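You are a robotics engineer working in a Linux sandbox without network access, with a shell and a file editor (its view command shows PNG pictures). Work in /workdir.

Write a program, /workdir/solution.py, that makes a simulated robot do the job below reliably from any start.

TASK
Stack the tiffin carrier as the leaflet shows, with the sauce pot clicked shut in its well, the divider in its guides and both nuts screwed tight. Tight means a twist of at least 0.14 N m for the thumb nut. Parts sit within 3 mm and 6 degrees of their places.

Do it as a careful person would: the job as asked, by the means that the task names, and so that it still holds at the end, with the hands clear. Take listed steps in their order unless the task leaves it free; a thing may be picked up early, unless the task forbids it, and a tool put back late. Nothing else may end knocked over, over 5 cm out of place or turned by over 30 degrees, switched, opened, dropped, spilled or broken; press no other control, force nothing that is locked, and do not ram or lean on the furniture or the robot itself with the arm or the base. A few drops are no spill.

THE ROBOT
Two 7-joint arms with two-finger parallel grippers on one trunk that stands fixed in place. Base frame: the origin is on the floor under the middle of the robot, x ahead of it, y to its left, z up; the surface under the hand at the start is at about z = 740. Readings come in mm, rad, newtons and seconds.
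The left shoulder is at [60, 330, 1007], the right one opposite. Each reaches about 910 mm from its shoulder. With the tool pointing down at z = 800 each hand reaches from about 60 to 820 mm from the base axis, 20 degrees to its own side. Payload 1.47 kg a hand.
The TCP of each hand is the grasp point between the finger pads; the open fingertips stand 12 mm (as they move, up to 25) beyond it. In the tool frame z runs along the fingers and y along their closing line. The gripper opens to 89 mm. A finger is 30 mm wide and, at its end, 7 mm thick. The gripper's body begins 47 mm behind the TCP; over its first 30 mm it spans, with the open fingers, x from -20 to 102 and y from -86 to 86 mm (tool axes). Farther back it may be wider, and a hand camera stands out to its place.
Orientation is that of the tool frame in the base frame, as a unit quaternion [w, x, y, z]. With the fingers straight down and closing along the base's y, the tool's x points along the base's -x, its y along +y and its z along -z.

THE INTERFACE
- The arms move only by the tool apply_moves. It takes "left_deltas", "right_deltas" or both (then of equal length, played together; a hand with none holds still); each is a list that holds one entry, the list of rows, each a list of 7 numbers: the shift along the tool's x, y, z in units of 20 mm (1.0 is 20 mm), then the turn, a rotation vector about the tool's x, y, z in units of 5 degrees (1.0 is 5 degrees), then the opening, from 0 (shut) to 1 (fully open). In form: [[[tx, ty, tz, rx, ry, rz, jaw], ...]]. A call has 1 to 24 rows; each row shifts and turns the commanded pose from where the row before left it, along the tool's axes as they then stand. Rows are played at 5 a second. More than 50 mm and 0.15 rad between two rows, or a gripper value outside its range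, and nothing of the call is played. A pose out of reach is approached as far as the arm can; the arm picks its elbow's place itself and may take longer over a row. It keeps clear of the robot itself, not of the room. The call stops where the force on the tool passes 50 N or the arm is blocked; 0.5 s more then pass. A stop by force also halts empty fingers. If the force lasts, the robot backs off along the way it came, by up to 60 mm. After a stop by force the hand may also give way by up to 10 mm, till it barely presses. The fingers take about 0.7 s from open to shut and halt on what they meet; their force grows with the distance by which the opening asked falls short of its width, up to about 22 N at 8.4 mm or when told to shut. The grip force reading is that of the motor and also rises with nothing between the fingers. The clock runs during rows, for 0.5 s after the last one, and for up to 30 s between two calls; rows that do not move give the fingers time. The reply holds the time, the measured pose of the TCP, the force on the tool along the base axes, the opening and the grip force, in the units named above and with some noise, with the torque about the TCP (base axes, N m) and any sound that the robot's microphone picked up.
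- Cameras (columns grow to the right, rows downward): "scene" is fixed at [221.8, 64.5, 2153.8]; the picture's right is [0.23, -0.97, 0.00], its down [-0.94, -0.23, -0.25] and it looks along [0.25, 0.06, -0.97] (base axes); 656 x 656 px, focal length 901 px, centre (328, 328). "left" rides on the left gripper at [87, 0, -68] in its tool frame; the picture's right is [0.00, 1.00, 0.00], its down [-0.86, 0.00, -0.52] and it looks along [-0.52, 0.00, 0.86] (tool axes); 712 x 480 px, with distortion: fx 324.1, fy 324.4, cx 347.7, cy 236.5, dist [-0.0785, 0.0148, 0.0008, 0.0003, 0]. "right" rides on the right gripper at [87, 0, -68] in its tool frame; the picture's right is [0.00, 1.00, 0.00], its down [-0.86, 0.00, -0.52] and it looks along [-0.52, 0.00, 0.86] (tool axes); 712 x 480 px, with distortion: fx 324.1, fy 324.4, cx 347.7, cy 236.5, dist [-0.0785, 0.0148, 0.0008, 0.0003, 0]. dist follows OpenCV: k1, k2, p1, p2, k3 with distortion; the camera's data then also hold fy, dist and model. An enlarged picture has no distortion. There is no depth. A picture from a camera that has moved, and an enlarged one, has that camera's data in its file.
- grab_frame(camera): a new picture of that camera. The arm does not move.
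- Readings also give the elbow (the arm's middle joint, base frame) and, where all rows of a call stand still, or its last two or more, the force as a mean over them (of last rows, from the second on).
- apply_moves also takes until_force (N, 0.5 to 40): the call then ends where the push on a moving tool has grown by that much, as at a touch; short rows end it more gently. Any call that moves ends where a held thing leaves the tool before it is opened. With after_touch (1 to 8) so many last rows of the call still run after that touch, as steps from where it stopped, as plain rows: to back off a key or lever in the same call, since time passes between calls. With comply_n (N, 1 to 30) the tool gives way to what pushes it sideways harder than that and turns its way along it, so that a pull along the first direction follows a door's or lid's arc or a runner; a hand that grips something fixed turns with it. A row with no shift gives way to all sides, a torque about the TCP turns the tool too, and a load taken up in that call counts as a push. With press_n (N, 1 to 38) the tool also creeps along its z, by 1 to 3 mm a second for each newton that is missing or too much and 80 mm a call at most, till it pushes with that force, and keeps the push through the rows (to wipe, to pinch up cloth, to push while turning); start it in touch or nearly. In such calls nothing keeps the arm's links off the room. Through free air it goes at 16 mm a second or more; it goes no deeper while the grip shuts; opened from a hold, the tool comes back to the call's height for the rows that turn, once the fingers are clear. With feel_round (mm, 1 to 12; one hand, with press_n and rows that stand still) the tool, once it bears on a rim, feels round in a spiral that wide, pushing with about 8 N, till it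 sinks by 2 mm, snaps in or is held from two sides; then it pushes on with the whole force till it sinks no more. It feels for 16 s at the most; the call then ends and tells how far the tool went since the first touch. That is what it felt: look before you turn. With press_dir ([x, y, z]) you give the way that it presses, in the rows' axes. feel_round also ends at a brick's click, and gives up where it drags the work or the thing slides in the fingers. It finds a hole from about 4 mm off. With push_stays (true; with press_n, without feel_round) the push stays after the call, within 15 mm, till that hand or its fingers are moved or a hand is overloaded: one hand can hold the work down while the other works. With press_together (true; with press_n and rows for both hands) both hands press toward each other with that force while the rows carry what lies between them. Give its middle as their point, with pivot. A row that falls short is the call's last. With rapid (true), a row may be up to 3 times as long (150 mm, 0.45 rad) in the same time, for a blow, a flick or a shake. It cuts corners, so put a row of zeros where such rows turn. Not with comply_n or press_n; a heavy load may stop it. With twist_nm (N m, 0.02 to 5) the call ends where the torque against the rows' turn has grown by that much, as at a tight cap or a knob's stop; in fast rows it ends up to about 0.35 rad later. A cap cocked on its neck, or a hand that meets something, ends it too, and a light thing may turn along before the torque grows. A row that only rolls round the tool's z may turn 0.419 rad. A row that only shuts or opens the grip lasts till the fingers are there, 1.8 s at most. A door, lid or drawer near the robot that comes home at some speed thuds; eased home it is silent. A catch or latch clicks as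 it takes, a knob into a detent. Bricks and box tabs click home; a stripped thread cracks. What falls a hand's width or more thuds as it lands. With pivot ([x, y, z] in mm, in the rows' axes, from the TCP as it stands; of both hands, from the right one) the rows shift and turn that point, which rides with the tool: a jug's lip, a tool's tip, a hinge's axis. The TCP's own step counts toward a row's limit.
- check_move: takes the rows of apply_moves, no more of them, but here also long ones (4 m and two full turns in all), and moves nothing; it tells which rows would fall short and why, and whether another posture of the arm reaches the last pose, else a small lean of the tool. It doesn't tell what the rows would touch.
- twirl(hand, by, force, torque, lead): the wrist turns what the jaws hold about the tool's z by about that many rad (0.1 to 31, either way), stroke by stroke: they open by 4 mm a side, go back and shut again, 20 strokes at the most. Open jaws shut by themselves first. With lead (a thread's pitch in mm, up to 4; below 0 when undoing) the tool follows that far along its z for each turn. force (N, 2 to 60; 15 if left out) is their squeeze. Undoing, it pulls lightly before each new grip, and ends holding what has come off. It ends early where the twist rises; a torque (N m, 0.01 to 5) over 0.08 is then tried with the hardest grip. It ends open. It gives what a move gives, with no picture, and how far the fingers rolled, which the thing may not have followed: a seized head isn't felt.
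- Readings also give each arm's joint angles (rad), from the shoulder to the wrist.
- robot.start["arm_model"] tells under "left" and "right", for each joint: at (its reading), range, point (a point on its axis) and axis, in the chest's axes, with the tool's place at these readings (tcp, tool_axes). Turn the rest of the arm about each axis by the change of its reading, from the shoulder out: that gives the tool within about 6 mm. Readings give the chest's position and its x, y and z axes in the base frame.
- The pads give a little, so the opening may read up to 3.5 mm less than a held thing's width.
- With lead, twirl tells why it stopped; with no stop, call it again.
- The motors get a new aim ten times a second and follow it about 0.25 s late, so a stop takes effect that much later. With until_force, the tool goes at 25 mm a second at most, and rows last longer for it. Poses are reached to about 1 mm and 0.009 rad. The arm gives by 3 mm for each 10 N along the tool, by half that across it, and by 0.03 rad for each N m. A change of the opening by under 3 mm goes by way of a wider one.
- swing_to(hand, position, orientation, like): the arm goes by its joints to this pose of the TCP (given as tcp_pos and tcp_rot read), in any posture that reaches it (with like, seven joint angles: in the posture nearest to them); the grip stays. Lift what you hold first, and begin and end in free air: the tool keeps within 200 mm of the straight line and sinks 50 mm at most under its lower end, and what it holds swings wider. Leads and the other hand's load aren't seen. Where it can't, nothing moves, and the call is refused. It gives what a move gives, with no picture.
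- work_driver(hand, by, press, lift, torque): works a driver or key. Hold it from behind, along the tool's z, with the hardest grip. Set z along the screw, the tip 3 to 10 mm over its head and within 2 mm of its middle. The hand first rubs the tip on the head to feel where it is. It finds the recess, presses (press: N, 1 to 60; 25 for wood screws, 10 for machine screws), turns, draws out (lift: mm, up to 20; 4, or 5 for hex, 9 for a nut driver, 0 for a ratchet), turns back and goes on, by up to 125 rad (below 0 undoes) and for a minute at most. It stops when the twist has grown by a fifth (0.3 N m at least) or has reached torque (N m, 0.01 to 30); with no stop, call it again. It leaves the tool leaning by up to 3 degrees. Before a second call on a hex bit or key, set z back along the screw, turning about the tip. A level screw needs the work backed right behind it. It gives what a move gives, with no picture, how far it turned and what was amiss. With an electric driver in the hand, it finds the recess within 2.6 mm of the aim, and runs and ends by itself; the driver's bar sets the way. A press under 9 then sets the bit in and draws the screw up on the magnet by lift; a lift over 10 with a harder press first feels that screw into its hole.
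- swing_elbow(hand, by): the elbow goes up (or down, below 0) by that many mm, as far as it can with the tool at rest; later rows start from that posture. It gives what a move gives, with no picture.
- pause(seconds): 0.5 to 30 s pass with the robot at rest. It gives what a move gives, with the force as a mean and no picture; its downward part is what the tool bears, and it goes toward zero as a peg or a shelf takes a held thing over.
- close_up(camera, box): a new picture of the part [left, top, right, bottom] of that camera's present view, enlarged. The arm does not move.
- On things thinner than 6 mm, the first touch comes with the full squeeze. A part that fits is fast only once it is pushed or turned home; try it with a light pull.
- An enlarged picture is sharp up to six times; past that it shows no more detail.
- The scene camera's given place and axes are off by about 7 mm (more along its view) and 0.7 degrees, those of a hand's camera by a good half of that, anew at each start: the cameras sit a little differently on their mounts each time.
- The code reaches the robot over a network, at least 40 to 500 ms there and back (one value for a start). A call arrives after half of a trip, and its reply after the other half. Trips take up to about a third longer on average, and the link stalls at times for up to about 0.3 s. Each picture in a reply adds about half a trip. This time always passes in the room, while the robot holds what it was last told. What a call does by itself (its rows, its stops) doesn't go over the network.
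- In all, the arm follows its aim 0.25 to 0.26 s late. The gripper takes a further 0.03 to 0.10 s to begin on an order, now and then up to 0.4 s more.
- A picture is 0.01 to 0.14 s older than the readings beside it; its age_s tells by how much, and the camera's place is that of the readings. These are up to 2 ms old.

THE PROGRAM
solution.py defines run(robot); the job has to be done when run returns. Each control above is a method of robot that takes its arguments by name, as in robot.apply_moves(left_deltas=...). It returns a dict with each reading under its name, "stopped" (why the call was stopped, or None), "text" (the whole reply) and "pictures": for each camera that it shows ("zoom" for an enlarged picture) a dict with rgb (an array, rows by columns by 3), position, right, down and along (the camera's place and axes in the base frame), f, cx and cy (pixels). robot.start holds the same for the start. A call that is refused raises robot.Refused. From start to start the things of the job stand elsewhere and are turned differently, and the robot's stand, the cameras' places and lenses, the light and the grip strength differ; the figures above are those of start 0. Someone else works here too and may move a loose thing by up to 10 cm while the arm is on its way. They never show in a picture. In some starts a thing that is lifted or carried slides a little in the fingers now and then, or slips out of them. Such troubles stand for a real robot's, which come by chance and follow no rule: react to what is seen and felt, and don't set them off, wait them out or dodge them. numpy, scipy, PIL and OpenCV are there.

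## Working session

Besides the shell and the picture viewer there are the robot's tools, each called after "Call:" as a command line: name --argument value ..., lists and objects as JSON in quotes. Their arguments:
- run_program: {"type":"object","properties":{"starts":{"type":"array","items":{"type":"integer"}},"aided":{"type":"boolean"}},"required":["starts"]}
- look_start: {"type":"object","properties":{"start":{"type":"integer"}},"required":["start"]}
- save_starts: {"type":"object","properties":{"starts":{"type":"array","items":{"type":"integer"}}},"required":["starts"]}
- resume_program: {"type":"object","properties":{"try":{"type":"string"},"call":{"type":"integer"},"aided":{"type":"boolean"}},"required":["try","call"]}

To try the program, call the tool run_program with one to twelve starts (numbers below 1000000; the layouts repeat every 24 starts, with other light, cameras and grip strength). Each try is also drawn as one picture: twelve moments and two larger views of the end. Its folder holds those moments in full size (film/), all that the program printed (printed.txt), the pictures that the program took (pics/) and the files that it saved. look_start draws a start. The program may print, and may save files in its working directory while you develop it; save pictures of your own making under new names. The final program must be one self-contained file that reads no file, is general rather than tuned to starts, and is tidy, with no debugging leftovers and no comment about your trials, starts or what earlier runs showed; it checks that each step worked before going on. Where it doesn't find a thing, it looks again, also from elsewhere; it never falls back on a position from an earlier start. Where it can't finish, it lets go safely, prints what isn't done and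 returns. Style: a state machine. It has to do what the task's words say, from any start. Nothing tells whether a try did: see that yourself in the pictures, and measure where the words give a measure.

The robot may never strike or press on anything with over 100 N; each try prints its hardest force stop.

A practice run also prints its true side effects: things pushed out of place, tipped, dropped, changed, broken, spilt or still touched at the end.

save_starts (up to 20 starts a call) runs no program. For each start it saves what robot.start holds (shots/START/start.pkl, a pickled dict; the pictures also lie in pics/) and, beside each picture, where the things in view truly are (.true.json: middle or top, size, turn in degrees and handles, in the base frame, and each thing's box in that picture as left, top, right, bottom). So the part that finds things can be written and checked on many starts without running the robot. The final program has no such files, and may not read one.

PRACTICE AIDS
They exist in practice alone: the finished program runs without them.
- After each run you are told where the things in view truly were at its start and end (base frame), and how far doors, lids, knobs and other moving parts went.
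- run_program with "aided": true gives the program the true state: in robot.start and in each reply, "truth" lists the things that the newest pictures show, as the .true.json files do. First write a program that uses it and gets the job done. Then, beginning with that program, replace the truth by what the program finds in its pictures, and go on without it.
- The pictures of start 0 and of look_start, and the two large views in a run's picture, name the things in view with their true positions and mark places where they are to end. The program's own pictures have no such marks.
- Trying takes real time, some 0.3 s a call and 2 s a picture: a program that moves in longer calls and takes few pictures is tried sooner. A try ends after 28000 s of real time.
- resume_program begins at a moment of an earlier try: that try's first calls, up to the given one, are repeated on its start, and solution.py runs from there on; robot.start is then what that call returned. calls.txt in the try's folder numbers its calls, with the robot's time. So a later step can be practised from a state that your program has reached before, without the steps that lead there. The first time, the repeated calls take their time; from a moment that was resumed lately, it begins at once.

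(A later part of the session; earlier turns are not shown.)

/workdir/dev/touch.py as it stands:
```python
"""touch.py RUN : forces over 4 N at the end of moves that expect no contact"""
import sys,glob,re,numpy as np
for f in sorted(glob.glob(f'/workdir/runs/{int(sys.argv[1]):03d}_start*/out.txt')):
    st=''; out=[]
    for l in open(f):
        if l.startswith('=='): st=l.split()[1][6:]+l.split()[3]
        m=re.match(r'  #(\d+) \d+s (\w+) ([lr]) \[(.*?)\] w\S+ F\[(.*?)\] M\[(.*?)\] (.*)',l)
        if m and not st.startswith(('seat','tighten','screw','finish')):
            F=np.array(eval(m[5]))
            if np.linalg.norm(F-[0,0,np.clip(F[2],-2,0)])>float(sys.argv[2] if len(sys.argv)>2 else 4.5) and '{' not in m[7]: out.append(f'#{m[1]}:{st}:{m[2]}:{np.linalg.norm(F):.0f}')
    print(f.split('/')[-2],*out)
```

Call:
run_program --starts '[56,58,59,60,62,63,65,66,67,68,69,70]'

```text
start 56: the program ran to its end; ended at 1292 s after 865 calls; force stops 0; side effects: none; picture: runs/024_start56/film.png
truly, at the start (base frame, mm): tiffin frame middle [634.0, 152.0, 832.0], turned -93.0 degrees; green tiffin tin middle [583.0, 382.0, 762.0], turned -82.0 degrees; yellow tiffin tin middle [755.0, 386.0, 762.0], turned -5.0 degrees; pink tiffin tin middle [520.0, -119.0, 762.0], turned 95.0 degrees; divider middle [755.0, 126.0, 761.0], turned -75.0 degrees; sauce pot middle [497.0, 188.0, 752.0], turned -116.0 degrees; tiffin lid middle [702.0, -34.0, 752.0], turned 81.0 degrees; tiffin handle middle [868.0, -212.0, 761.0], turned -8.0 degrees; sauce pot stopper middle [492.0, 95.0, 747.0], turned 28.0 degrees; thumb nut middle [411.0, 176.0, 748.0], turned -103.0 degrees; thumb nut middle [451.0, 36.0, 748.0], turned -10.0 degrees; pink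 hood middle [560.0, -255.0, 763.0], turned -90.0 degrees; teal hood middle [645.0, -255.0, 763.0], turned -90.0 degrees; pink collar middle [560.0, -340.0, 749.0], turned -90.0 degrees; yellow hood middle [730.0, -255.0, 763.0], turned -90.0 degrees; pink baby bottle middle [560.0, -425.0, 796.0], turned -90.0 degrees
truly, at the end (base frame, mm): tiffin frame middle [633.0, 153.0, 832.0], turned -92.0 degrees; green tiffin tin middle [634.0, 153.0, 770.0], turned 88.0 degrees; yellow tiffin tin middle [634.0, 154.0, 811.0], turned -92.0 degrees; pink tiffin tin middle [634.0, 154.0, 852.0], turned 88.0 degrees; tiffin lid middle [634.0, 154.0, 883.0], turned 95.0 degrees; tiffin handle middle [633.0, 153.0, 916.0], turned 88.0 degrees; thumb nut middle [636.0, 222.0, 908.0], turned -104.0 degrees; thumb nut middle [630.0, 84.0, 908.0], turned -16.0 degrees; pink baby bottle middle [560.0, -425.0, 796.0], turned -90.0 degrees; pink collar middle [560.0, -340.0, 749.0], turned -90.0 degrees
!! slid green tin ALIGN [1.5 0.1 3.2] [ 0.6 -0.4  1.1]
!! slid pink tin ALIGN [-0.4  0.   5. ] [-0.7 -0.1  0.4]
!! slid nut ALIGN [-0.1  0.   1.6] [ 0.  0. -0.]

start 58: the program ran to its end; ended at 1314 s after 925 calls; force stops 0; side effects: none; picture: runs/024_start58/film.png
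truly, at the start (base frame, mm): tiffin frame middle [641.0, 170.0, 832.0], turned -85.0 degrees; green tiffin tin middle [583.0, 354.0, 762.0], turned -93.0 degrees; yellow tiffin tin middle [728.0, 381.0, 762.0], turned -82.0 degrees; pink tiffin tin middle [489.0, -77.0, 762.0], turned 121.0 degrees; divider middle [774.0, 171.0, 761.0], turned -90.0 degrees; sauce pot middle [380.0, 267.0, 752.0], turned -79.0 degrees; tiffin lid middle [680.0, -17.0, 752.0], turned -73.0 degrees; tiffin handle middle [848.0, -121.0, 761.0], turned 0.0 degrees; sauce pot stopper middle [508.0, 73.0, 747.0], turned 126.0 degrees; thumb nut middle [517.0, 165.0, 748.0], turned -122.0 degrees; thumb nut middle [389.0, 117.0, 748.0], turned 85.0 degrees; pink hood middle [560.0, -255.0, 763.0], turned -90.0 degrees; teal hood middle [645.0, -255.0, 763.0], turned -90.0 degrees; pink collar middle [560.0, -340.0, 749.0], turned -90.0 degrees; yellow hood middle [730.0, -255.0, 763.0], turned -90.0 degrees; teal collar middle [645.0, -340.0, 749.0], turned -90.0 degrees
truly, at the end (base frame, mm): tiffin frame middle [643.0, 170.0, 832.0], turned -84.0 degrees; green tiffin tin middle [643.0, 170.0, 770.0], turned -84.0 degrees; yellow tiffin tin middle [644.0, 170.0, 811.0], turned -84.0 degrees; pink tiffin tin middle [644.0, 170.0, 852.0], turned 96.0 degrees; tiffin lid middle [645.0, 170.0, 883.0], turned -51.0 degrees; tiffin handle middle [644.0, 169.0, 917.0], turned -84.0 degrees; thumb nut middle [636.0, 239.0, 908.0], turned -69.0 degrees; thumb nut middle [649.0, 101.0, 908.0], turned 68.0 degrees; pink collar middle [560.0, -340.0, 749.0], turned -90.0 degrees
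oes not go down to its seat
!! slid sauce pot ALIGN [-2.6 -0.  -3. ] [-0.1  0.  -0. ]
seat the sauce pot does not go down to its seat
!! slid yellow tin ALIGN [0.9 0.2 5.5] [ 0.4  0.5 -0.9]
!! slid handle SET_DOWN [-2.6 -0.1  2.8] [-0.2  1.9 -0. ]
!! slid nut ALIGN [-0.2  0.   3.5] [ 0.1  0.  -0. ]

start 59: the program ran to its end; ended at 1524 s after 996 calls; force stops 0; side effects: none; picture: runs/024_start59/film.png
truly, at the start (base frame, mm): tiffin frame middle [652.0, 140.0, 832.0], turned -85.0 degrees; green tiffin tin middle [487.0, 355.0, 762.0], turned 176.0 degrees; yellow tiffin tin middle [730.0, 324.0, 762.0], turned 177.0 degrees; pink tiffin tin middle [493.0, -120.0, 762.0], turned -160.0 degrees; divider middle [755.0, 191.0, 761.0], turned -89.0 degrees; sauce pot middle [501.0, 170.0, 752.0], turned 36.0 degrees; tiffin lid middle [683.0, -58.0, 752.0], turned -158.0 degrees; tiffin handle middle [854.0, -163.0, 761.0], turned -163.0 degrees; sauce pot stopper middle [819.0, 146.0, 747.0], turned 158.0 degrees; thumb nut middle [575.0, 19.0, 748.0], turned -120.0 degrees; thumb nut middle [548.0, 106.0, 748.0], turned -14.0 degrees; pink hood middle [560.0, -255.0, 763.0], turned -90.0 degrees; teal hood middle [645.0, -255.0, 763.0], turned -90.0 degrees; pink collar middle [560.0, -340.0, 749.0], turned -90.0 degrees; yellow hood middle [730.0, -255.0, 763.0], turned -90.0 degrees; teal collar middle [645.0, -340.0, 749.0], turned -90.0 degrees
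truly, at the end (base frame, mm): tiffin frame middle [651.0, 140.0, 832.0], turned -86.0 degrees; green tiffin tin middle [651.0, 140.0, 770.0], turned -86.0 degrees; yellow tiffin tin middle [651.0, 140.0, 811.0], turned -86.0 degrees; pink tiffin tin middle [650.0, 141.0, 852.0], turned -86.0 degrees; tiffin lid middle [650.0, 140.0, 883.0], turned -123.0 degrees; tiffin handle middle [651.0, 139.0, 916.0], turned 95.0 degrees; thumb nut middle [656.0, 71.0, 908.0], turned -116.0 degrees; thumb nut middle [645.0, 209.0, 908.0], turned -161.0 degrees; pink baby bottle middle [560.0, -425.0, 796.0], turned -90.0 degrees; pink collar middle [560.0, -340.0, 749.0], turned -90.0 degrees
l; the commanded pose is now the measured one
!! slid yellow tin ALIGN [-0.4  0.1 -0.2] [ 0.4 -0.3 -0.4]
!! slid pink tin ENTER [0.1 0.2 0.6] [ 0.1 -0.1  0.3]
set_down the right hand was stopped: stopped in row 7 (right hand): the held thing left the tool; the commanded pose is now the measured one

start 60: the program ran to its end; ended at 1512 s after 1132 calls; force stops 0; side effects: none; picture: runs/024_start60/film.png
truly, at the start (base frame, mm): tiffin frame middle [618.0, 121.0, 832.0], turned -78.0 degrees; green tiffin tin middle [433.0, 347.0, 762.0], turned -78.0 degrees; yellow tiffin tin middle [742.0, 377.0, 762.0], turned 75.0 degrees; pink tiffin tin middle [569.0, -74.0, 762.0], turned -86.0 degrees; divider middle [797.0, 128.0, 761.0], turned -107.0 degrees; sauce pot middle [614.0, 426.0, 752.0], turned 24.0 degrees; tiffin lid middle [713.0, -52.0, 752.0], turned -79.0 degrees; tiffin handle middle [877.0, -172.0, 761.0], turned -38.0 degrees; sauce pot stopper middle [480.0, 101.0, 747.0], turned 35.0 degrees; thumb nut middle [419.0, 110.0,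 748.0], turned -68.0 degrees; thumb nut middle [501.0, 213.0, 748.0], turned -68.0 degrees; pink hood middle [560.0, -255.0, 763.0], turned -90.0 degrees; teal hood middle [645.0, -255.0, 763.0], turned -90.0 degrees; pink collar middle [560.0, -340.0, 749.0], turned -90.0 degrees; yellow hood middle [730.0, -255.0, 763.0], turned -90.0 degrees; teal collar middle [645.0, -340.0, 749.0], turned -90.0 degrees
truly, at the end (base frame, mm): tiffin frame middle [614.0, 122.0, 832.0], turned -80.0 degrees; green tiffin tin middle [615.0, 122.0, 770.0], turned -80.0 degrees; yellow tiffin tin middle [615.0, 122.0, 811.0], turned -80.0 degrees; pink tiffin tin middle [615.0, 122.0, 852.0], turned -80.0 degrees; tiffin lid middle [616.0, 122.0, 883.0], turned -70.0 degrees; tiffin handle middle [614.0, 123.0, 916.0], turned -81.0 degrees; thumb nut middle [602.0, 190.0, 908.0], turned -58.0 degrees; thumb nut middle [626.0, 54.0, 908.0], turned -88.0 degrees; pink baby bottle middle [560.0, -425.0, 796.0], turned -90.0 degrees; pink collar middle [560.0, -340.0, 749.0], turned -90.0 degrees
!! slid yellow tin ALIGN [-0.   0.1  0. ] [ 0.4  0.3 -0. ]
!! slid pink tin ENTER [-0.4 -0.1  3.7] [-0.5  0.2  0.2]
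!! slid handle ALIGN [0.  0.5 5.2] [1.1 0.  0.4]
tighten the nut has taken a twist of only 0.15 N m
!! slid nut RETAKE [-0.  -0.1 -0.7] [-0.4 -0.1  0. ]

start 62: the program ran to its end; ended at 1555 s after 889 calls; force stops 0; side effects: none; picture: runs/024_start62/film.png
truly, at the start (base frame, mm): tiffin frame middle [609.0, 136.0, 832.0], turned -93.0 degrees; green tiffin tin middle [457.0, 350.0, 762.0], turned 9.0 degrees; yellow tiffin tin middle [756.0, 361.0, 762.0], turned -98.0 degrees; pink tiffin tin middle [528.0, -60.0, 762.0], turned 158.0 degrees; divider middle [754.0, 86.0, 761.0], turned -64.0 degrees; sauce pot middle [638.0, 277.0, 752.0], turned 50.0 degrees; tiffin lid middle [712.0, -46.0, 752.0], turned -179.0 degrees; tiffin handle middle [801.0, -186.0, 761.0], turned -3.0 degrees; sauce pot stopper middle [502.0, -182.0, 747.0], turned -10.0 degrees; thumb nut middle [443.0, 65.0, 748.0], turned 36.0 degrees; thumb nut middle [494.0, 131.0, 748.0], turned -78.0 degrees; pink hood middle [560.0, -255.0, 763.0], turned -90.0 degrees; teal hood middle [645.0, -255.0, 763.0], turned -90.0 degrees; pink collar middle [560.0, -340.0, 749.0], turned -90.0 degrees; pink baby bottle middle [560.0, -425.0, 796.0], turned -90.0 degrees; yellow hood middle [730.0, -255.0, 763.0], turned -90.0 degrees
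truly, at the end (base frame, mm): tiffin frame middle [606.0, 136.0, 832.0], turned -93.0 degrees; green tiffin tin middle [606.0, 136.0, 770.0], turned -93.0 degrees; yellow tiffin tin middle [605.0, 136.0, 811.0], turned -93.0 degrees; pink tiffin tin middle [605.0, 136.0, 852.0], turned 87.0 degrees; tiffin lid middle [605.0, 135.0, 883.0], turned -165.0 degrees; tiffin handle middle [605.0, 136.0, 916.0], turned 87.0 degrees; thumb nut middle [602.0, 67.0, 908.0], turned 33.0 degrees; thumb nut middle [609.0, 205.0, 908.0], turned 158.0 degrees; pink baby bottle middle [560.0, -425.0, 796.0], turned -90.0 degrees; pink collar middle [560.0, -340.0, 749.0], turned -90.0 degrees
!! slid handle SET_DOWN [-1.2  0.1  1.6] [0.2 2.  0.1]

start 63: the program ran to its end; ended at 1611 s after 1039 calls; force stops 0; side effects: none; picture: runs/024_start63/film.png
truly, at the start (base frame, mm): tiffin frame middle [628.0, 163.0, 832.0], turned -91.0 degrees; green tiffin tin middle [570.0, 350.0, 762.0], turned -90.0 degrees; yellow tiffin tin middle [758.0, 357.0, 762.0], turned -94.0 degrees; pink tiffin tin middle [434.0, 2.0, 762.0], turned 146.0 degrees; divider middle [784.0, 160.0, 761.0], turned -77.0 degrees; sauce pot middle [436.0, 288.0, 752.0], turned -167.0 degrees; tiffin lid middle [681.0, -16.0, 752.0], turned -12.0 degrees; tiffin handle middle [723.0, -176.0, 761.0], turned -16.0 degrees; sauce pot stopper middle [437.0, 210.0, 747.0], turned 147.0 degrees; thumb nut middle [517.0, 217.0, 748.0], turned -74.0 degrees; thumb nut middle [656.0, 283.0, 748.0], turned -173.0 degrees; pink hood middle [560.0, -255.0, 763.0], turned -90.0 degrees; teal hood middle [645.0, -255.0, 763.0], turned -90.0 degrees; yellow hood middle [730.0, -255.0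, 763.0], turned -90.0 degrees; pink collar middle [560.0, -340.0, 749.0], turned -90.0 degrees; teal collar middle [645.0, -340.0, 749.0], turned -90.0 degrees
truly, at the end (base frame, mm): tiffin frame middle [625.0, 163.0, 832.0], turned -96.0 degrees; green tiffin tin middle [626.0, 163.0, 770.0], turned -97.0 degrees; yellow tiffin tin middle [626.0, 162.0, 811.0], turned -96.0 degrees; pink tiffin tin middle [626.0, 163.0, 852.0], turned 84.0 degrees; tiffin lid middle [626.0, 164.0, 883.0], turned 0.0 degrees; tiffin handle middle [625.0, 162.0, 917.0], turned 84.0 degrees; thumb nut middle [617.0, 94.0, 908.0], turned 175.0 degrees; thumb nut middle [633.0, 232.0, 908.0], turned -179.0 degrees; pink baby bottle middle [560.0, -425.0, 796.0], turned -90.0 degrees; pink collar middle [560.0, -340.0, 749.0], turned -90.0 degrees

start 65: the program ran to its end; ended at 1653 s after 927 calls; force stops 0; side effects: none; picture: runs/024_start65/film.png
truly, at the start (base frame, mm): tiffin frame middle [620.0, 125.0, 832.0], turned -62.0 degrees; green tiffin tin middle [600.0, 362.0, 762.0], turned -66.0 degrees; yellow tiffin tin middle [778.0, 355.0, 762.0], turned -104.0 degrees; pink tiffin tin middle [543.0, -124.0, 762.0], turned -162.0 degrees; divider middle [774.0, 126.0, 761.0], turned -108.0 degrees; sauce pot middle [477.0, 11.0, 752.0], turned 72.0 degrees; tiffin lid middle [727.0, -51.0, 752.0], turned -177.0 degrees; tiffin handle middle [742.0, -173.0, 761.0], turned 15.0 degrees; sauce pot stopper middle [772.0, 208.0, 747.0], turned -2.0 degrees; thumb nut middle [438.0, 159.0, 748.0], turned 40.0 degrees; thumb nut middle [497.0, 218.0, 748.0], turned 172.0 degrees; pink hood middle [560.0, -255.0, 763.0], turned -90.0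 degrees; teal hood middle [645.0, -255.0, 763.0], turned -90.0 degrees; pink collar middle [560.0, -340.0, 749.0], turned -90.0 degrees; teal collar middle [645.0, -340.0, 749.0], turned -90.0 degrees; pink baby bottle middle [560.0, -425.0, 796.0], turned -90.0 degrees
truly, at the end (base frame, mm): tiffin frame middle [619.0, 124.0, 832.0], turned -63.0 degrees; green tiffin tin middle [619.0, 124.0, 770.0], turned 117.0 degrees; yellow tiffin tin middle [619.0, 124.0, 811.0], turned 117.0 degrees; pink tiffin tin middle [619.0, 124.0, 852.0], turned 117.0 degrees; tiffin lid middle [619.0, 122.0, 883.0], turned -165.0 degrees; tiffin handle middle [620.0, 124.0, 916.0], turned -63.0 degrees; thumb nut middle [588.0, 186.0, 908.0], turned 35.0 degrees; thumb nut middle [651.0, 63.0, 908.0], turned 154.0 degrees; pink collar middle [560.0, -340.0, 749.0], turned -90.0 degrees

start 66: the program ran to its end; ended at 1398 s after 902 calls; force stops 0; side effects: none; picture: runs/024_start66/film.png
truly, at the start (base frame, mm): tiffin frame middle [615.0, 145.0, 832.0], turned -95.0 degrees; green tiffin tin middle [479.0, 372.0, 762.0], turned -180.0 degrees; yellow tiffin tin middle [711.0, 351.0, 762.0], turned -59.0 degrees; pink tiffin tin middle [427.0, -136.0, 762.0], turned 18.0 degrees; divider middle [756.0, 171.0, 761.0], turned -81.0 degrees; sauce pot middle [508.0, -19.0, 752.0], turned -90.0 degrees; tiffin lid middle [622.0, -30.0, 752.0], turned -90.0 degrees; tiffin handle middle [809.0, -133.0, 761.0], turned 2.0 degrees; sauce pot stopper middle [499.0, 177.0, 747.0], turned -122.0 degrees; thumb nut middle [386.0, 147.0, 748.0], turned 37.0 degrees; thumb nut middle [450.0, 234.0, 748.0], turned -81.0 degrees; pink hood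 middle [560.0, -255.0, 763.0], turned -90.0 degrees; teal hood middle [645.0, -255.0, 763.0], turned -90.0 degrees; pink collar middle [560.0, -340.0, 749.0], turned -90.0 degrees; yellow hood middle [730.0, -255.0, 763.0], turned -90.0 degrees; teal collar middle [645.0, -340.0, 749.0], turned -90.0 degrees
truly, at the end (base frame, mm): tiffin frame middle [612.0, 144.0, 832.0], turned -96.0 degrees; green tiffin tin middle [613.0, 144.0, 770.0], turned 84.0 degrees; yellow tiffin tin middle [613.0, 143.0, 811.0], turned -96.0 degrees; pink tiffin tin middle [613.0, 144.0, 852.0], turned 84.0 degrees; tiffin lid middle [613.0, 144.0, 883.0], turned -81.0 degrees; tiffin handle middle [612.0, 145.0, 916.0], turned 85.0 degrees; thumb nut middle [619.0, 213.0, 908.0], turned 32.0 degrees; thumb nut middle [605.0, 75.0, 908.0], turned -102.0 degrees; pink baby bottle middle [560.0, -425.0, 796.0], turned -90.0 degrees; pink collar middle [560.0, -340.0, 749.0], turned -90.0 degrees

start 67: the program ran to its end; ended at 1363 s after 937 calls; force stops 0; side effects: none; picture: runs/024_start67/film.png
truly, at the start (base frame, mm): tiffin frame middle [613.0, 256.0, 832.0], turned -88.0 degrees; green tiffin tin middle [403.0, 377.0, 762.0], turned -136.0 degrees; yellow tiffin tin middle [746.0, 465.0, 762.0], turned -8.0 degrees; pink tiffin tin middle [571.0, 37.0, 762.0], turned -83.0 degrees; divider middle [755.0, 250.0, 761.0], turned -114.0 degrees; sauce pot middle [405.0, 220.0, 752.0], turned 159.0 degrees; tiffin lid middle [729.0, 56.0, 752.0], turned 86.0 degrees; tiffin handle middle [785.0, -63.0, 761.0], turned 8.0 degrees; sauce pot stopper middle [584.0, 418.0, 747.0], turned -175.0 degrees; thumb nut middle [751.0, 331.0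, 748.0], turned 62.0 degrees; thumb nut middle [512.0, 241.0, 748.0], turned -142.0 degrees; pink hood middle [560.0, -155.0, 763.0], turned -90.0 degrees; teal hood middle [645.0, -155.0, 763.0], turned -90.0 degrees; pink collar middle [560.0, -240.0, 749.0], turned -90.0 degrees; yellow hood middle [730.0, -155.0, 763.0], turned -90.0 degrees; teal collar middle [645.0, -240.0, 749.0], turned -90.0 degrees
truly, at the end (base frame, mm): tiffin frame middle [612.0, 255.0, 832.0], turned -91.0 degrees; green tiffin tin middle [613.0, 254.0, 770.0], turned -91.0 degrees; yellow tiffin tin middle [613.0, 254.0, 811.0], turned 89.0 degrees; pink tiffin tin middle [613.0, 254.0, 852.0], turned 89.0 degrees; tiffin lid middle [614.0, 253.0, 883.0], turned 100.0 degrees; tiffin handle middle [613.0, 256.0, 916.0], turned 89.0 degrees; thumb nut middle [611.0, 186.0, 908.0], turned -14.0 degrees; thumb nut middle [613.0, 324.0, 908.0], turned 83.0 degrees; blue powder pot middle [560.0, -630.0, 761.0], turned -90.0 degrees

start 68: the program ran to its end; ended at 1825 s after 1056 calls; force stops 0; side effects: none; picture: runs/024_start68/film.png
truly, at the start (base frame, mm): tiffin frame middle [645.0, 114.0, 832.0], turned -94.0 degrees; green tiffin tin middle [508.0, 417.0, 762.0], turned -55.0 degrees; yellow tiffin tin middle [747.0, 357.0, 762.0], turned -63.0 degrees; pink tiffin tin middle [609.0, -72.0, 762.0], turned -14.0 degrees; divider middle [755.0, 138.0, 761.0], turned -77.0 degrees; sauce pot middle [576.0, 277.0, 752.0], turned -15.0 degrees; tiffin lid middle [777.0, -51.0, 752.0], turned 90.0 degrees; tiffin handle middle [669.0, -189.0, 761.0], turned 4.0 degrees; sauce pot stopper middle [416.0, 19.0, 747.0], turned 29.0 degrees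; thumb nut middle [447.0, 158.0, 748.0], turned -45.0 degrees; thumb nut middle [479.0, 216.0, 748.0], turned 21.0 degrees; pink hood middle [560.0, -255.0, 763.0], turned -90.0 degrees; teal hood middle [645.0, -255.0, 763.0], turned -90.0 degrees; pink collar middle [560.0, -340.0, 749.0], turned -90.0 degrees
truly, at the end (base frame, mm): tiffin frame middle [645.0, 117.0, 832.0], turned -100.0 degrees; green tiffin tin middle [646.0, 116.0, 770.0], turned -100.0 degrees; yellow tiffin tin middle [645.0, 117.0, 811.0], turned -100.0 degrees; pink tiffin tin middle [645.0, 117.0, 852.0], turned -100.0 degrees; tiffin lid middle [645.0, 117.0, 883.0], turned 95.0 degrees; tiffin handle middle [645.0, 116.0, 916.0], turned -99.0 degrees; thumb nut middle [657.0, 184.0, 908.0], turned -56.0 degrees; thumb nut middle [633.0, 49.0, 908.0], turned -19.0 degrees; pink baby bottle middle [560.0, -425.0, 796.0], turned -90.0 degrees; pink collar middle [560.0, -340.0, 749.0], turned -90.0 degrees
pick the handle is no longer where it was

start 69: the program ran to its end; ended at 1660 s after 1080 calls; force stops 0; side effects: none; picture: runs/024_start69/film.png
truly, at the start (base frame, mm): tiffin frame middle [584.0, 133.0, 832.0], turned -89.0 degrees; green tiffin tin middle [562.0, 383.0, 762.0], turned -5.0 degrees; yellow tiffin tin middle [755.0, 371.0, 762.0], turned 83.0 degrees; pink tiffin tin middle [593.0, -68.0, 762.0], turned -99.0 degrees; divider middle [748.0, 112.0, 761.0], turned -114.0 degrees; sauce pot middle [480.0, 241.0, 752.0], turned -87.0 degrees; tiffin lid middle [751.0, -48.0, 752.0], turned 104.0 degrees; tiffin handle middle [730.0, -193.0, 761.0], turned -175.0 degrees; sauce pot stopper middle [369.0, 32.0, 747.0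], turned -78.0 degrees; thumb nut middle [488.0, 118.0, 748.0], turned -131.0 degrees; thumb nut middle [720.0, 208.0, 748.0], turned -156.0 degrees; pink hood middle [560.0, -255.0, 763.0], turned -90.0 degrees; teal hood middle [645.0, -255.0, 763.0], turned -90.0 degrees; pink collar middle [560.0, -340.0, 749.0], turned -90.0 degrees; yellow hood middle [730.0, -255.0, 763.0], turned -90.0 degrees; teal collar middle [645.0, -340.0, 749.0], turned -90.0 degrees
truly, at the end (base frame, mm): tiffin frame middle [583.0, 135.0, 832.0], turned -90.0 degrees; green tiffin tin middle [584.0, 135.0, 770.0], turned 90.0 degrees; yellow tiffin tin middle [584.0, 135.0, 811.0], turned 90.0 degrees; pink tiffin tin middle [583.0, 136.0, 852.0], turned -90.0 degrees; tiffin lid middle [583.0, 136.0, 883.0], turned 120.0 degrees; tiffin handle middle [583.0, 134.0, 916.0], turned 90.0 degrees; thumb nut middle [583.0, 204.0, 908.0], turned -81.0 degrees; thumb nut middle [582.0, 66.0, 908.0], turned -156.0 degrees; pink baby bottle middle [560.0, -425.0, 796.0], turned -90.0 degrees; pink collar middle [560.0, -340.0, 749.0], turned -90.0 degrees
] [0.4 0.6 1.1]
set_down something stands where the handle is to be set down
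set_down something stands where the handle is to be set down
set_down something stands where the handle is to be set down
set_down something stands where the handle is to be set down
recover the handle has left the fingers

start 70: the program ran to its end; ended at 1260 s after 874 calls; force stops 0; side effects: none; picture: runs/024_start70/film.png
truly, at the start (base frame, mm): tiffin frame middle [593.0, 159.0, 832.0], turned -89.0 degrees; green tiffin tin middle [537.0, 366.0, 762.0], turned 25.0 degrees; yellow tiffin tin middle [722.0, 378.0, 762.0], turned -88.0 degrees; pink tiffin tin middle [422.0, -118.0, 762.0], turned -166.0 degrees; divider middle [729.0, 235.0, 761.0], turned -110.0 degrees; sauce pot middle [411.0, 111.0, 752.0], turned 132.0 degrees; tiffin lid middle [636.0, -54.0, 752.0], turned 87.0 degrees; tiffin handle middle [636.0, -169.0, 761.0], turned -3.0 degrees; sauce pot stopper middle [490.0, 188.0, 747.0], turned -101.0 degrees; thumb nut middle [518.0, 40.0, 748.0], turned -10.0 degrees; thumb nut middle [691.0, 134.0, 748.0], turned -51.0 degrees; pink hood middle [560.0, -255.0, 763.0], turned -90.0 degrees; teal hood middle [645.0, -255.0, 763.0], turned -90.0 degrees; pink collar middle [560.0, -340.0, 749.0], turned -90.0 degrees; yellow hood middle [730.0, -255.0, 763.0], turned -90.0 degrees; teal collar middle [645.0, -340.0, 749.0], turned -90.0 degrees
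truly, at the end (base frame, mm): tiffin frame middle [592.0, 160.0, 832.0], turned -88.0 degrees; green tiffin tin middle [591.0, 161.0, 770.0], turned 92.0 degrees; yellow tiffin tin middle [592.0, 160.0, 811.0], turned -88.0 degrees; pink tiffin tin middle [593.0, 160.0, 852.0], turned -88.0 degrees; tiffin lid middle [594.0, 161.0, 883.0], turned 104.0 degrees; tiffin handle middle [592.0, 160.0, 916.0], turned -88.0 degrees; thumb nut middle [594.0, 92.0, 908.0], turned -22.0 degrees; thumb nut middle [590.0, 229.0, 908.0], turned 6.0 degrees
```

```bash
cd /workdir; for d in runs/024*; do echo "--- $d"; awk '/^  #[0-9]+/{n=$1} /^!!/{print n,substr($0,1,170)} /^== state_tighten/{printf "tighten:"} /^ TWIST/{printf " %s",$2; t=1} /^== /{if(t){print ""; t=0}}' $d/out.txt; grep -c "snap\|click" $d/out.txt; grep -o "heard[^|]*" $d/out.txt | sed 's/[0-9.]* s//' | cut -c1-60 | sort | uniq -c; done; python3 dev/touch.py 024
```

```text
--- runs/024_start56
#128 !! slid green tin ALIGN [1.5 0.1 3.2] [ 0.6 -0.4  1.1]
#350 !! slid pink tin ALIGN [-0.4  0.   5. ] [-0.7 -0.1  0.4]
#548 !! slid nut ALIGN [-0.1  0.   1.6] [ 0.  0. -0.]
tighten: 0.163 0.203 0.222
tighten: 0.017 0.007 0.125 0.137 0.152 0.225
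1
      1 heard:nap 
--- runs/024_start58
#182 !! slid sauce pot ALIGN [-0.   0.1 -4. ] [ 0.1 -0.1  0. ]
#203 !! TROUBLE state_seat the sauce pot does not go down to its seat
#216 !! slid sauce pot ALIGN [-2.6 -0.  -3. ] [-0.1  0.  -0. ]
#237 !! TROUBLE state_seat the sauce pot does not go down to its seat
#353 !! slid yellow tin ALIGN [0.9 0.2 5.5] [ 0.4  0.5 -0.9]
#543 !! slid handle SET_DOWN [-2.6 -0.1  2.8] [-0.2  1.9 -0. ]
tighten: 0.208 0.173 0.228
#783 !! slid nut ALIGN [-0.2  0.   3.5] [ 0.1  0.  -0. ]
tighten: 0.143 0.145 0.193 0.215
1
      1 heard:nap 
--- runs/024_start59
#135 !! TROUBLE state_align the left hand was stopped: stopped in row 9 (left hand): the held thing left the tool; the commanded pose is now the measured one
#359 !! slid yellow tin ALIGN [-0.4  0.1 -0.2] [ 0.4 -0.3 -0.4]
#457 !! slid pink tin ENTER [0.1 0.2 0.6] [ 0.1 -0.1  0.3]
#575 !! TROUBLE state_set_down the right hand was stopped: stopped in row 7 (right hand): the held thing left the tool; the commanded pose is now the measured one
tighten: 0.165 0.208 0.232
tighten: 0.210 0.205 0.225
1
      2 heard: thud 
      1 heard:nap 
--- runs/024_start60
#267 !! slid yellow tin ALIGN [-0.   0.1  0. ] [ 0.4  0.3 -0. ]
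#360 !! slid pink tin ENTER [-0.4 -0.1  3.7] [-0.5  0.2  0.2]
#506 !! slid handle ALIGN [0.  0.5 5.2] [1.1 0.  0.4]
tighten: 0.125 0.145 0.200 0.140 0.115 0.118 0.087 0.055 -0.080 0.102 0.173 0.135 0.130 0.105 0.042 -0.058 0.117 0.225
tighten: 0.125 0.058 0.030 0.025 0.098 0.123 0.140 0.152 0.115 0.120 0.068 0.033 -0.013 0.155 0.143 0.148 0.115 0.055 0.017 0.075#1010 !! TROUBLE state_tighten the nut has taken a twist of only 0.15 N m

#1020 !! slid nut RETAKE [-0.  -0.1 -0.7] [-0.4 -0.1  0. ]
tighten: 0.120 0.158 0.143 0.085 0.043 -0.060 0.068 0.180 0.133 0.060 0.095 0.025 0.020 0.110 0.135 0.133 0.100 0.055 -0.020 0.060
1
      1 heard:nap 
--- runs/024_start62
#484 !! slid handle SET_DOWN [-1.2  0.1  1.6] [0.2 2.  0.1]
tighten: 0.050 0.050 0.140 0.147 0.253
tighten: 0.183 0.175 0.120 0.070 -0.065 0.160 0.263
1
      1 heard:nap 
--- runs/024_start63
tighten: -0.010 0.003 0.133 0.128 0.177 0.183 0.175 0.122 0.110 0.042 -0.008 0.107 0.255
tighten: 0.200 0.180 0.113 0.110 0.070 -0.033 0.065 0.197 0.195 0.135 0.100 0.037 -0.053 0.110 0.140 0.185 0.140 0.082 0.048 0.005
1
      1 heard:nap 
--- runs/024_start65
tighten: 0.007 0.133 0.155 0.170 0.263
tighten: 0.150 0.165 0.140 0.080 0.045 0.030 0.143 0.232
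1
      1 heard:nap 
--- runs/024_start66
tighten: 0.110 -0.038 0.008 0.115 0.115 0.150 0.145 0.223
tighten: 0.138 0.110 0.077 0.018 0.033 0.135 0.193 0.200 0.198 0.112 0.083 0.023 0.018 0.060 0.212
1
      1 heard:nap 
--- runs/024_start67
tighten: 0.152 0.125 0.125 0.083 0.010 -0.030 0.118 0.147 0.220
tighten: -0.020 0.117 0.165 0.173 0.237
1
      1 heard:nap 
--- runs/024_start68
#504 !! TROUBLE state_pick the handle is no longer where it was
tighten: 0.087 0.098 0.122 0.155 0.188 0.142 0.095 0.053 0.000 0.005 0.115 0.158 0.130 0.115 0.100 -0.015 0.080 0.128 0.185 0.145
tighten: 0.020 -0.052 0.100 0.110 0.138 0.188 0.165 0.160 0.102 0.028 -0.048 0.085 0.190 0.125 0.087 0.033 0.068 0.018 0.110 0.235
1
      1 heard:nap 
--- runs/024_start69
#147 !! slid green tin SEAT [-0.1  0.1  5.2] [-0.  -0.5  0. ]
#169 !! TROUBLE state_pick the fingers closed to 0.0 mm on the sauce pot
#206 !! slid sauce pot ALIGN [-0.3 -0.1 -2.6] [-0.2  0.4 -0. ]
#384 !! slid pink tin ENTER [-1.4 -0.2  4.1] [0.4 0.6 1.1]
#503 !! TROUBLE state_set_down something stands where the handle is to be set down
#512 !! TROUBLE state_set_down something stands where the handle is to be set down
#522 !! TROUBLE state_set_down something stands where the handle is to be set down
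#532 !! TROUBLE state_set_down something stands where the handle is to be set down
#535 !! TROUBLE state_recover the handle has left the fingers
tighten: 0.113 0.133 0.143 0.175 0.165 0.133 0.090 0.022 -0.035 0.150 0.195 0.173 0.125 0.060 0.030 0.043 0.175 0.200 0.143 0.112
tighten: 0.163 0.128 0.145 0.163 0.205 0.150 0.103 0.030 -0.035 0.120 0.238
1
      1 heard: thud 
      1 heard:nap 
--- runs/024_start70
tighten: 0.177 0.195 0.215
tighten: 0.212
1
      1 heard:nap 
024_start56
024_start58
024_start59
024_start60
024_start62
024_start63
024_start65
024_start66
024_start67
024_start68
024_start69
024_start70
```

```bash
cd /workdir; for s in 48 49; do echo; grep -B0 -A3 "twirl" runs/021_start$s/out.txt | grep -v "pause\|grab_frame\|^--" | cut -c1-520; done; for d in runs/024*; do echo $d $(python3 -c "
import re,sys
" ); done >/dev/null; head -c 600 runs/024_start60/calls.txt; ls runs/024_start60 | grep -v "^f0\|^f1\|^s[0-9]\|^room"
```

```text
  #1085 1552s twirl l [598.4, 243.3, 931.6] w37.5 F[-0.09, 0.15, -0.08] M[0.0, 0.0, 0.04] {'lead': 1.0, 'by': 1.5, 'force': 15, 'torque': 0.22} fingers rolled: 0.559 | strokes: 2 | stopped: the twist at the wrist rose to the torque asked for
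PROBE twirl{'by': 1.5, 'force': 15, 'torque': 0.22} hand 2.2 nut -164.0 frame -85.0 handle -85.0 rel -79.0 M 0.040 w 37.5 grip 0.1 z [599.0, 244.0, 908.0]
  #1088 1565s twirl l [598.1, 243.9, 931.7] w37.5 F[-0.03, 0.18, 0.02] M[-0.01, -0.04, 0.0] {'lead': 1.0, 'by': 1.5, 'force': 15, 'torque': 0.22} fingers rolled: 0.035 | strokes: 2 | stopped: the twist at the wrist rose to the torque asked for
PROBE twirl{'by': 1.5, 'force': 15, 'torque': 0.22} hand -2.7 nut -166.0 frame -85.0 handle -85.0 rel -81.0 M 0.020 w 37.5 grip 0.0 z [599.0, 244.0, 908.0]
  #1091 1568s apply2 l [598.1, 243.9, 931.7] w30.3 F[0.13, -0.06, -0.21] M[-0.01, -0.01, -0.01]  
  #1092 1569s apply2 l [598.3, 243.7, 932.5] w30.3 F[-0.5, -0.1, -0.7] M[-0.03, -0.01, -0.01]  
  #1093 1570s apply2 l [598.5, 243.9, 932.5] w24.9 F[0.09, 0.12, 0.0] M[0.0, -0.03, 0.01]  
  #1164 1654s twirl l [598.8, 244.0, 929.8] w38.1 F[0.28, -0.12, -0.06] M[0.01, 0.02, -0.03] {'lead': 1.0, 'by': 3, 'force': 15, 'torque': 0.22} fingers rolled: 3.002 | strokes: 4
PROBE twirl{'by': 3, 'force': 15, 'torque': 0.22} hand -46.5 nut -166.0 frame -85.0 handle -85.0 rel -81.0 M -0.030 w 38.1 grip 0.0 z [599.0, 244.0, 908.0]
  #1167 1662s twirl l [599.0, 242.8, 930.1] w37.5 F[0.13, -0.03, -0.32] M[-0.02, -0.01, 0.01] {'lead': 1.0, 'by': 1, 'force': 60, 'torque': 0.3} fingers rolled: 0.995 | strokes: 1
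PROBE twirl{'by': 1, 'force': 60, 'torque': 0.3} hand -103.6 nut -166.0 frame -86.0 handle -86.0 rel -80.0 M 0.000 w 37.5 grip 0.1 z [599.0, 244.0, 908.0]
  #1170 1665s apply2 l [598.9, 242.8, 930.1] w24.7 F[-0.02, -0.22, -0.03] M[0.02, -0.02, -0.02]  
  #1171 1666s apply2 l [598.9, 242.8, 930.1] w31.1 F[0.02, -0.17, 0.05] M[0.02, 0.01, -0.03]  

  #1080 1466s twirl l [648.1, 245.2, 931.8] w37.4 F[-0.12, 0.1, 0.02] M[0.01, 0.0, -0.01] {'lead': 1.0, 'by': 1.5, 'force': 15, 'torque': 0.22} stops so far: 1, the hardest at 50 N | fingers rolled: 0.367 | strokes: 2 | stopped: the twist at the wrist rose to the torque asked for
PROBE twirl{'by': 1.5, 'force': 15, 'torque': 0.22} hand -16.4 nut 148.0 frame -96.0 handle 84.0 rel -116.0 M -0.010 w 37.4 grip 0.0 z [649.0, 245.0, 908.0]
  #1083 1478s twirl l [648.1, 245.6, 931.8] w37.4 F[-0.11, 0.07, 0.05] M[-0.01, 0.03, -0.02] {'lead': 1.0, 'by': 1.5, 'force': 15, 'torque': 0.22} stops so far: 1, the hardest at 50 N | fingers rolled: 0.035 | strokes: 2 | stopped: the twist at the wrist rose to the torque asked for
PROBE twirl{'by': 1.5, 'force': 15, 'torque': 0.22} hand -21.3 nut 145.0 frame -96.0 handle 84.0 rel -119.0 M -0.020 w 37.4 grip 0.0 z [649.0, 245.0, 908.0]
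  #1086 1481s apply2 l [648.0, 245.6, 931.8] w30.3 F[-0.16, -0.15, -0.14] M[-0.02, 0.0, 0.01]  stops so far: 1, the hardest at 50 N
  #1087 1482s apply1 l [648.2, 244.7, 931.8] w30.3 F[0.2, 0.6, -0.1] M[-0.01, -0.01, 0.03]  stops so far: 1, the hardest at 50 N
  #1088 1483s apply2 l [648.4, 245.4, 932.1] w24.8 F[0.37, 0.43, -0.04] M[0.07, -0.01, -0.02]  stops so far: 1, the hardest at 50 N
  #1159 1550s twirl l [648.2, 245.3, 931.9] w37.6 F[-0.02, 0.12, -0.05] M[0.0, 0.04, 0.01] {'lead': 1.0, 'by': 3, 'force': 15, 'torque': 0.22} stops so far: 1, the hardest at 50 N | fingers rolled: 0.367 | strokes: 2 | stopped: the twist at the wrist rose to the torque asked for
PROBE twirl{'by': 3, 'force': 15, 'torque': 0.22} hand -24.2 nut 146.0 frame -96.0 handle 84.0 rel -118.0 M -0.010 w 37.6 grip 0.0 z [648.0, 245.0, 908.0]
  #1162 1567s twirl l [648.2, 245.2, 931.5] w38.0 F[0.2, -0.18, -0.08] M[0.02, -0.04, 0.01] {'lead': 1.0, 'by': 1, 'force': 60, 'torque': 0.3} stops so far: 1, the hardest at 50 N | fingers rolled: 0.995 | strokes: 2
PROBE twirl{'by': 1, 'force': 60, 'torque': 0.3} hand -89.0 nut 145.0 frame -96.0 handle 84.0 rel -119.0 M -0.030 w 38.0 grip 0.2 z [648.0, 245.0, 908.0]
  #1165 1570s apply2 l [648.2, 245.2, 931.6] w24.7 F[-0.26, -0.12, -0.29] M[-0.02, -0.01, -0.03]  stops so far: 1, the hardest at 50 N
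  #1166 1571s apply2 l [648.2, 245.2, 931.6] w30.0 F[0.04, 0.09, 0.28] M[-0.01, 0.0, -0.01]  stops so far: 1, the hardest at 50 N
1 1.1 s apply_moves
2 3.1 s swing_to
3 5.9 s swing_to
4 10.5 s swing_to
5 13.2 s swing_to
6 14.9 s swing_to
7 16.0 s pause
8 16.1 s grab_frame
9 17.8 s swing_to
10 18.9 s pause
11 19.0 s grab_frame
12 21.4 s swing_to
13 22.5 s pause
14 22.6 s grab_frame
15 33.5 s swing_to
16 34.3 s apply_moves
17 35.4 s pause
18 35.4 s grab_frame
19 36.4 s close_up
20 37.8 s apply_moves
21 39.7 s swing_to
22 40.4 s apply_moves
23 41.5 s pause
24 41.6 s grab_frame
25 42.1 s close_up
26 43.6 s apply_moves
27 45.4 s swing_to
28 46.7 s swing_to
29 48.1 s swing_to
30 49.3 s apply_moves
31 50.3 s pause
32 50.4 s gracalls.txt
film
film.png
fits.pkl
out.txt
pics
printed.txt
solution.py
track.pkl
```

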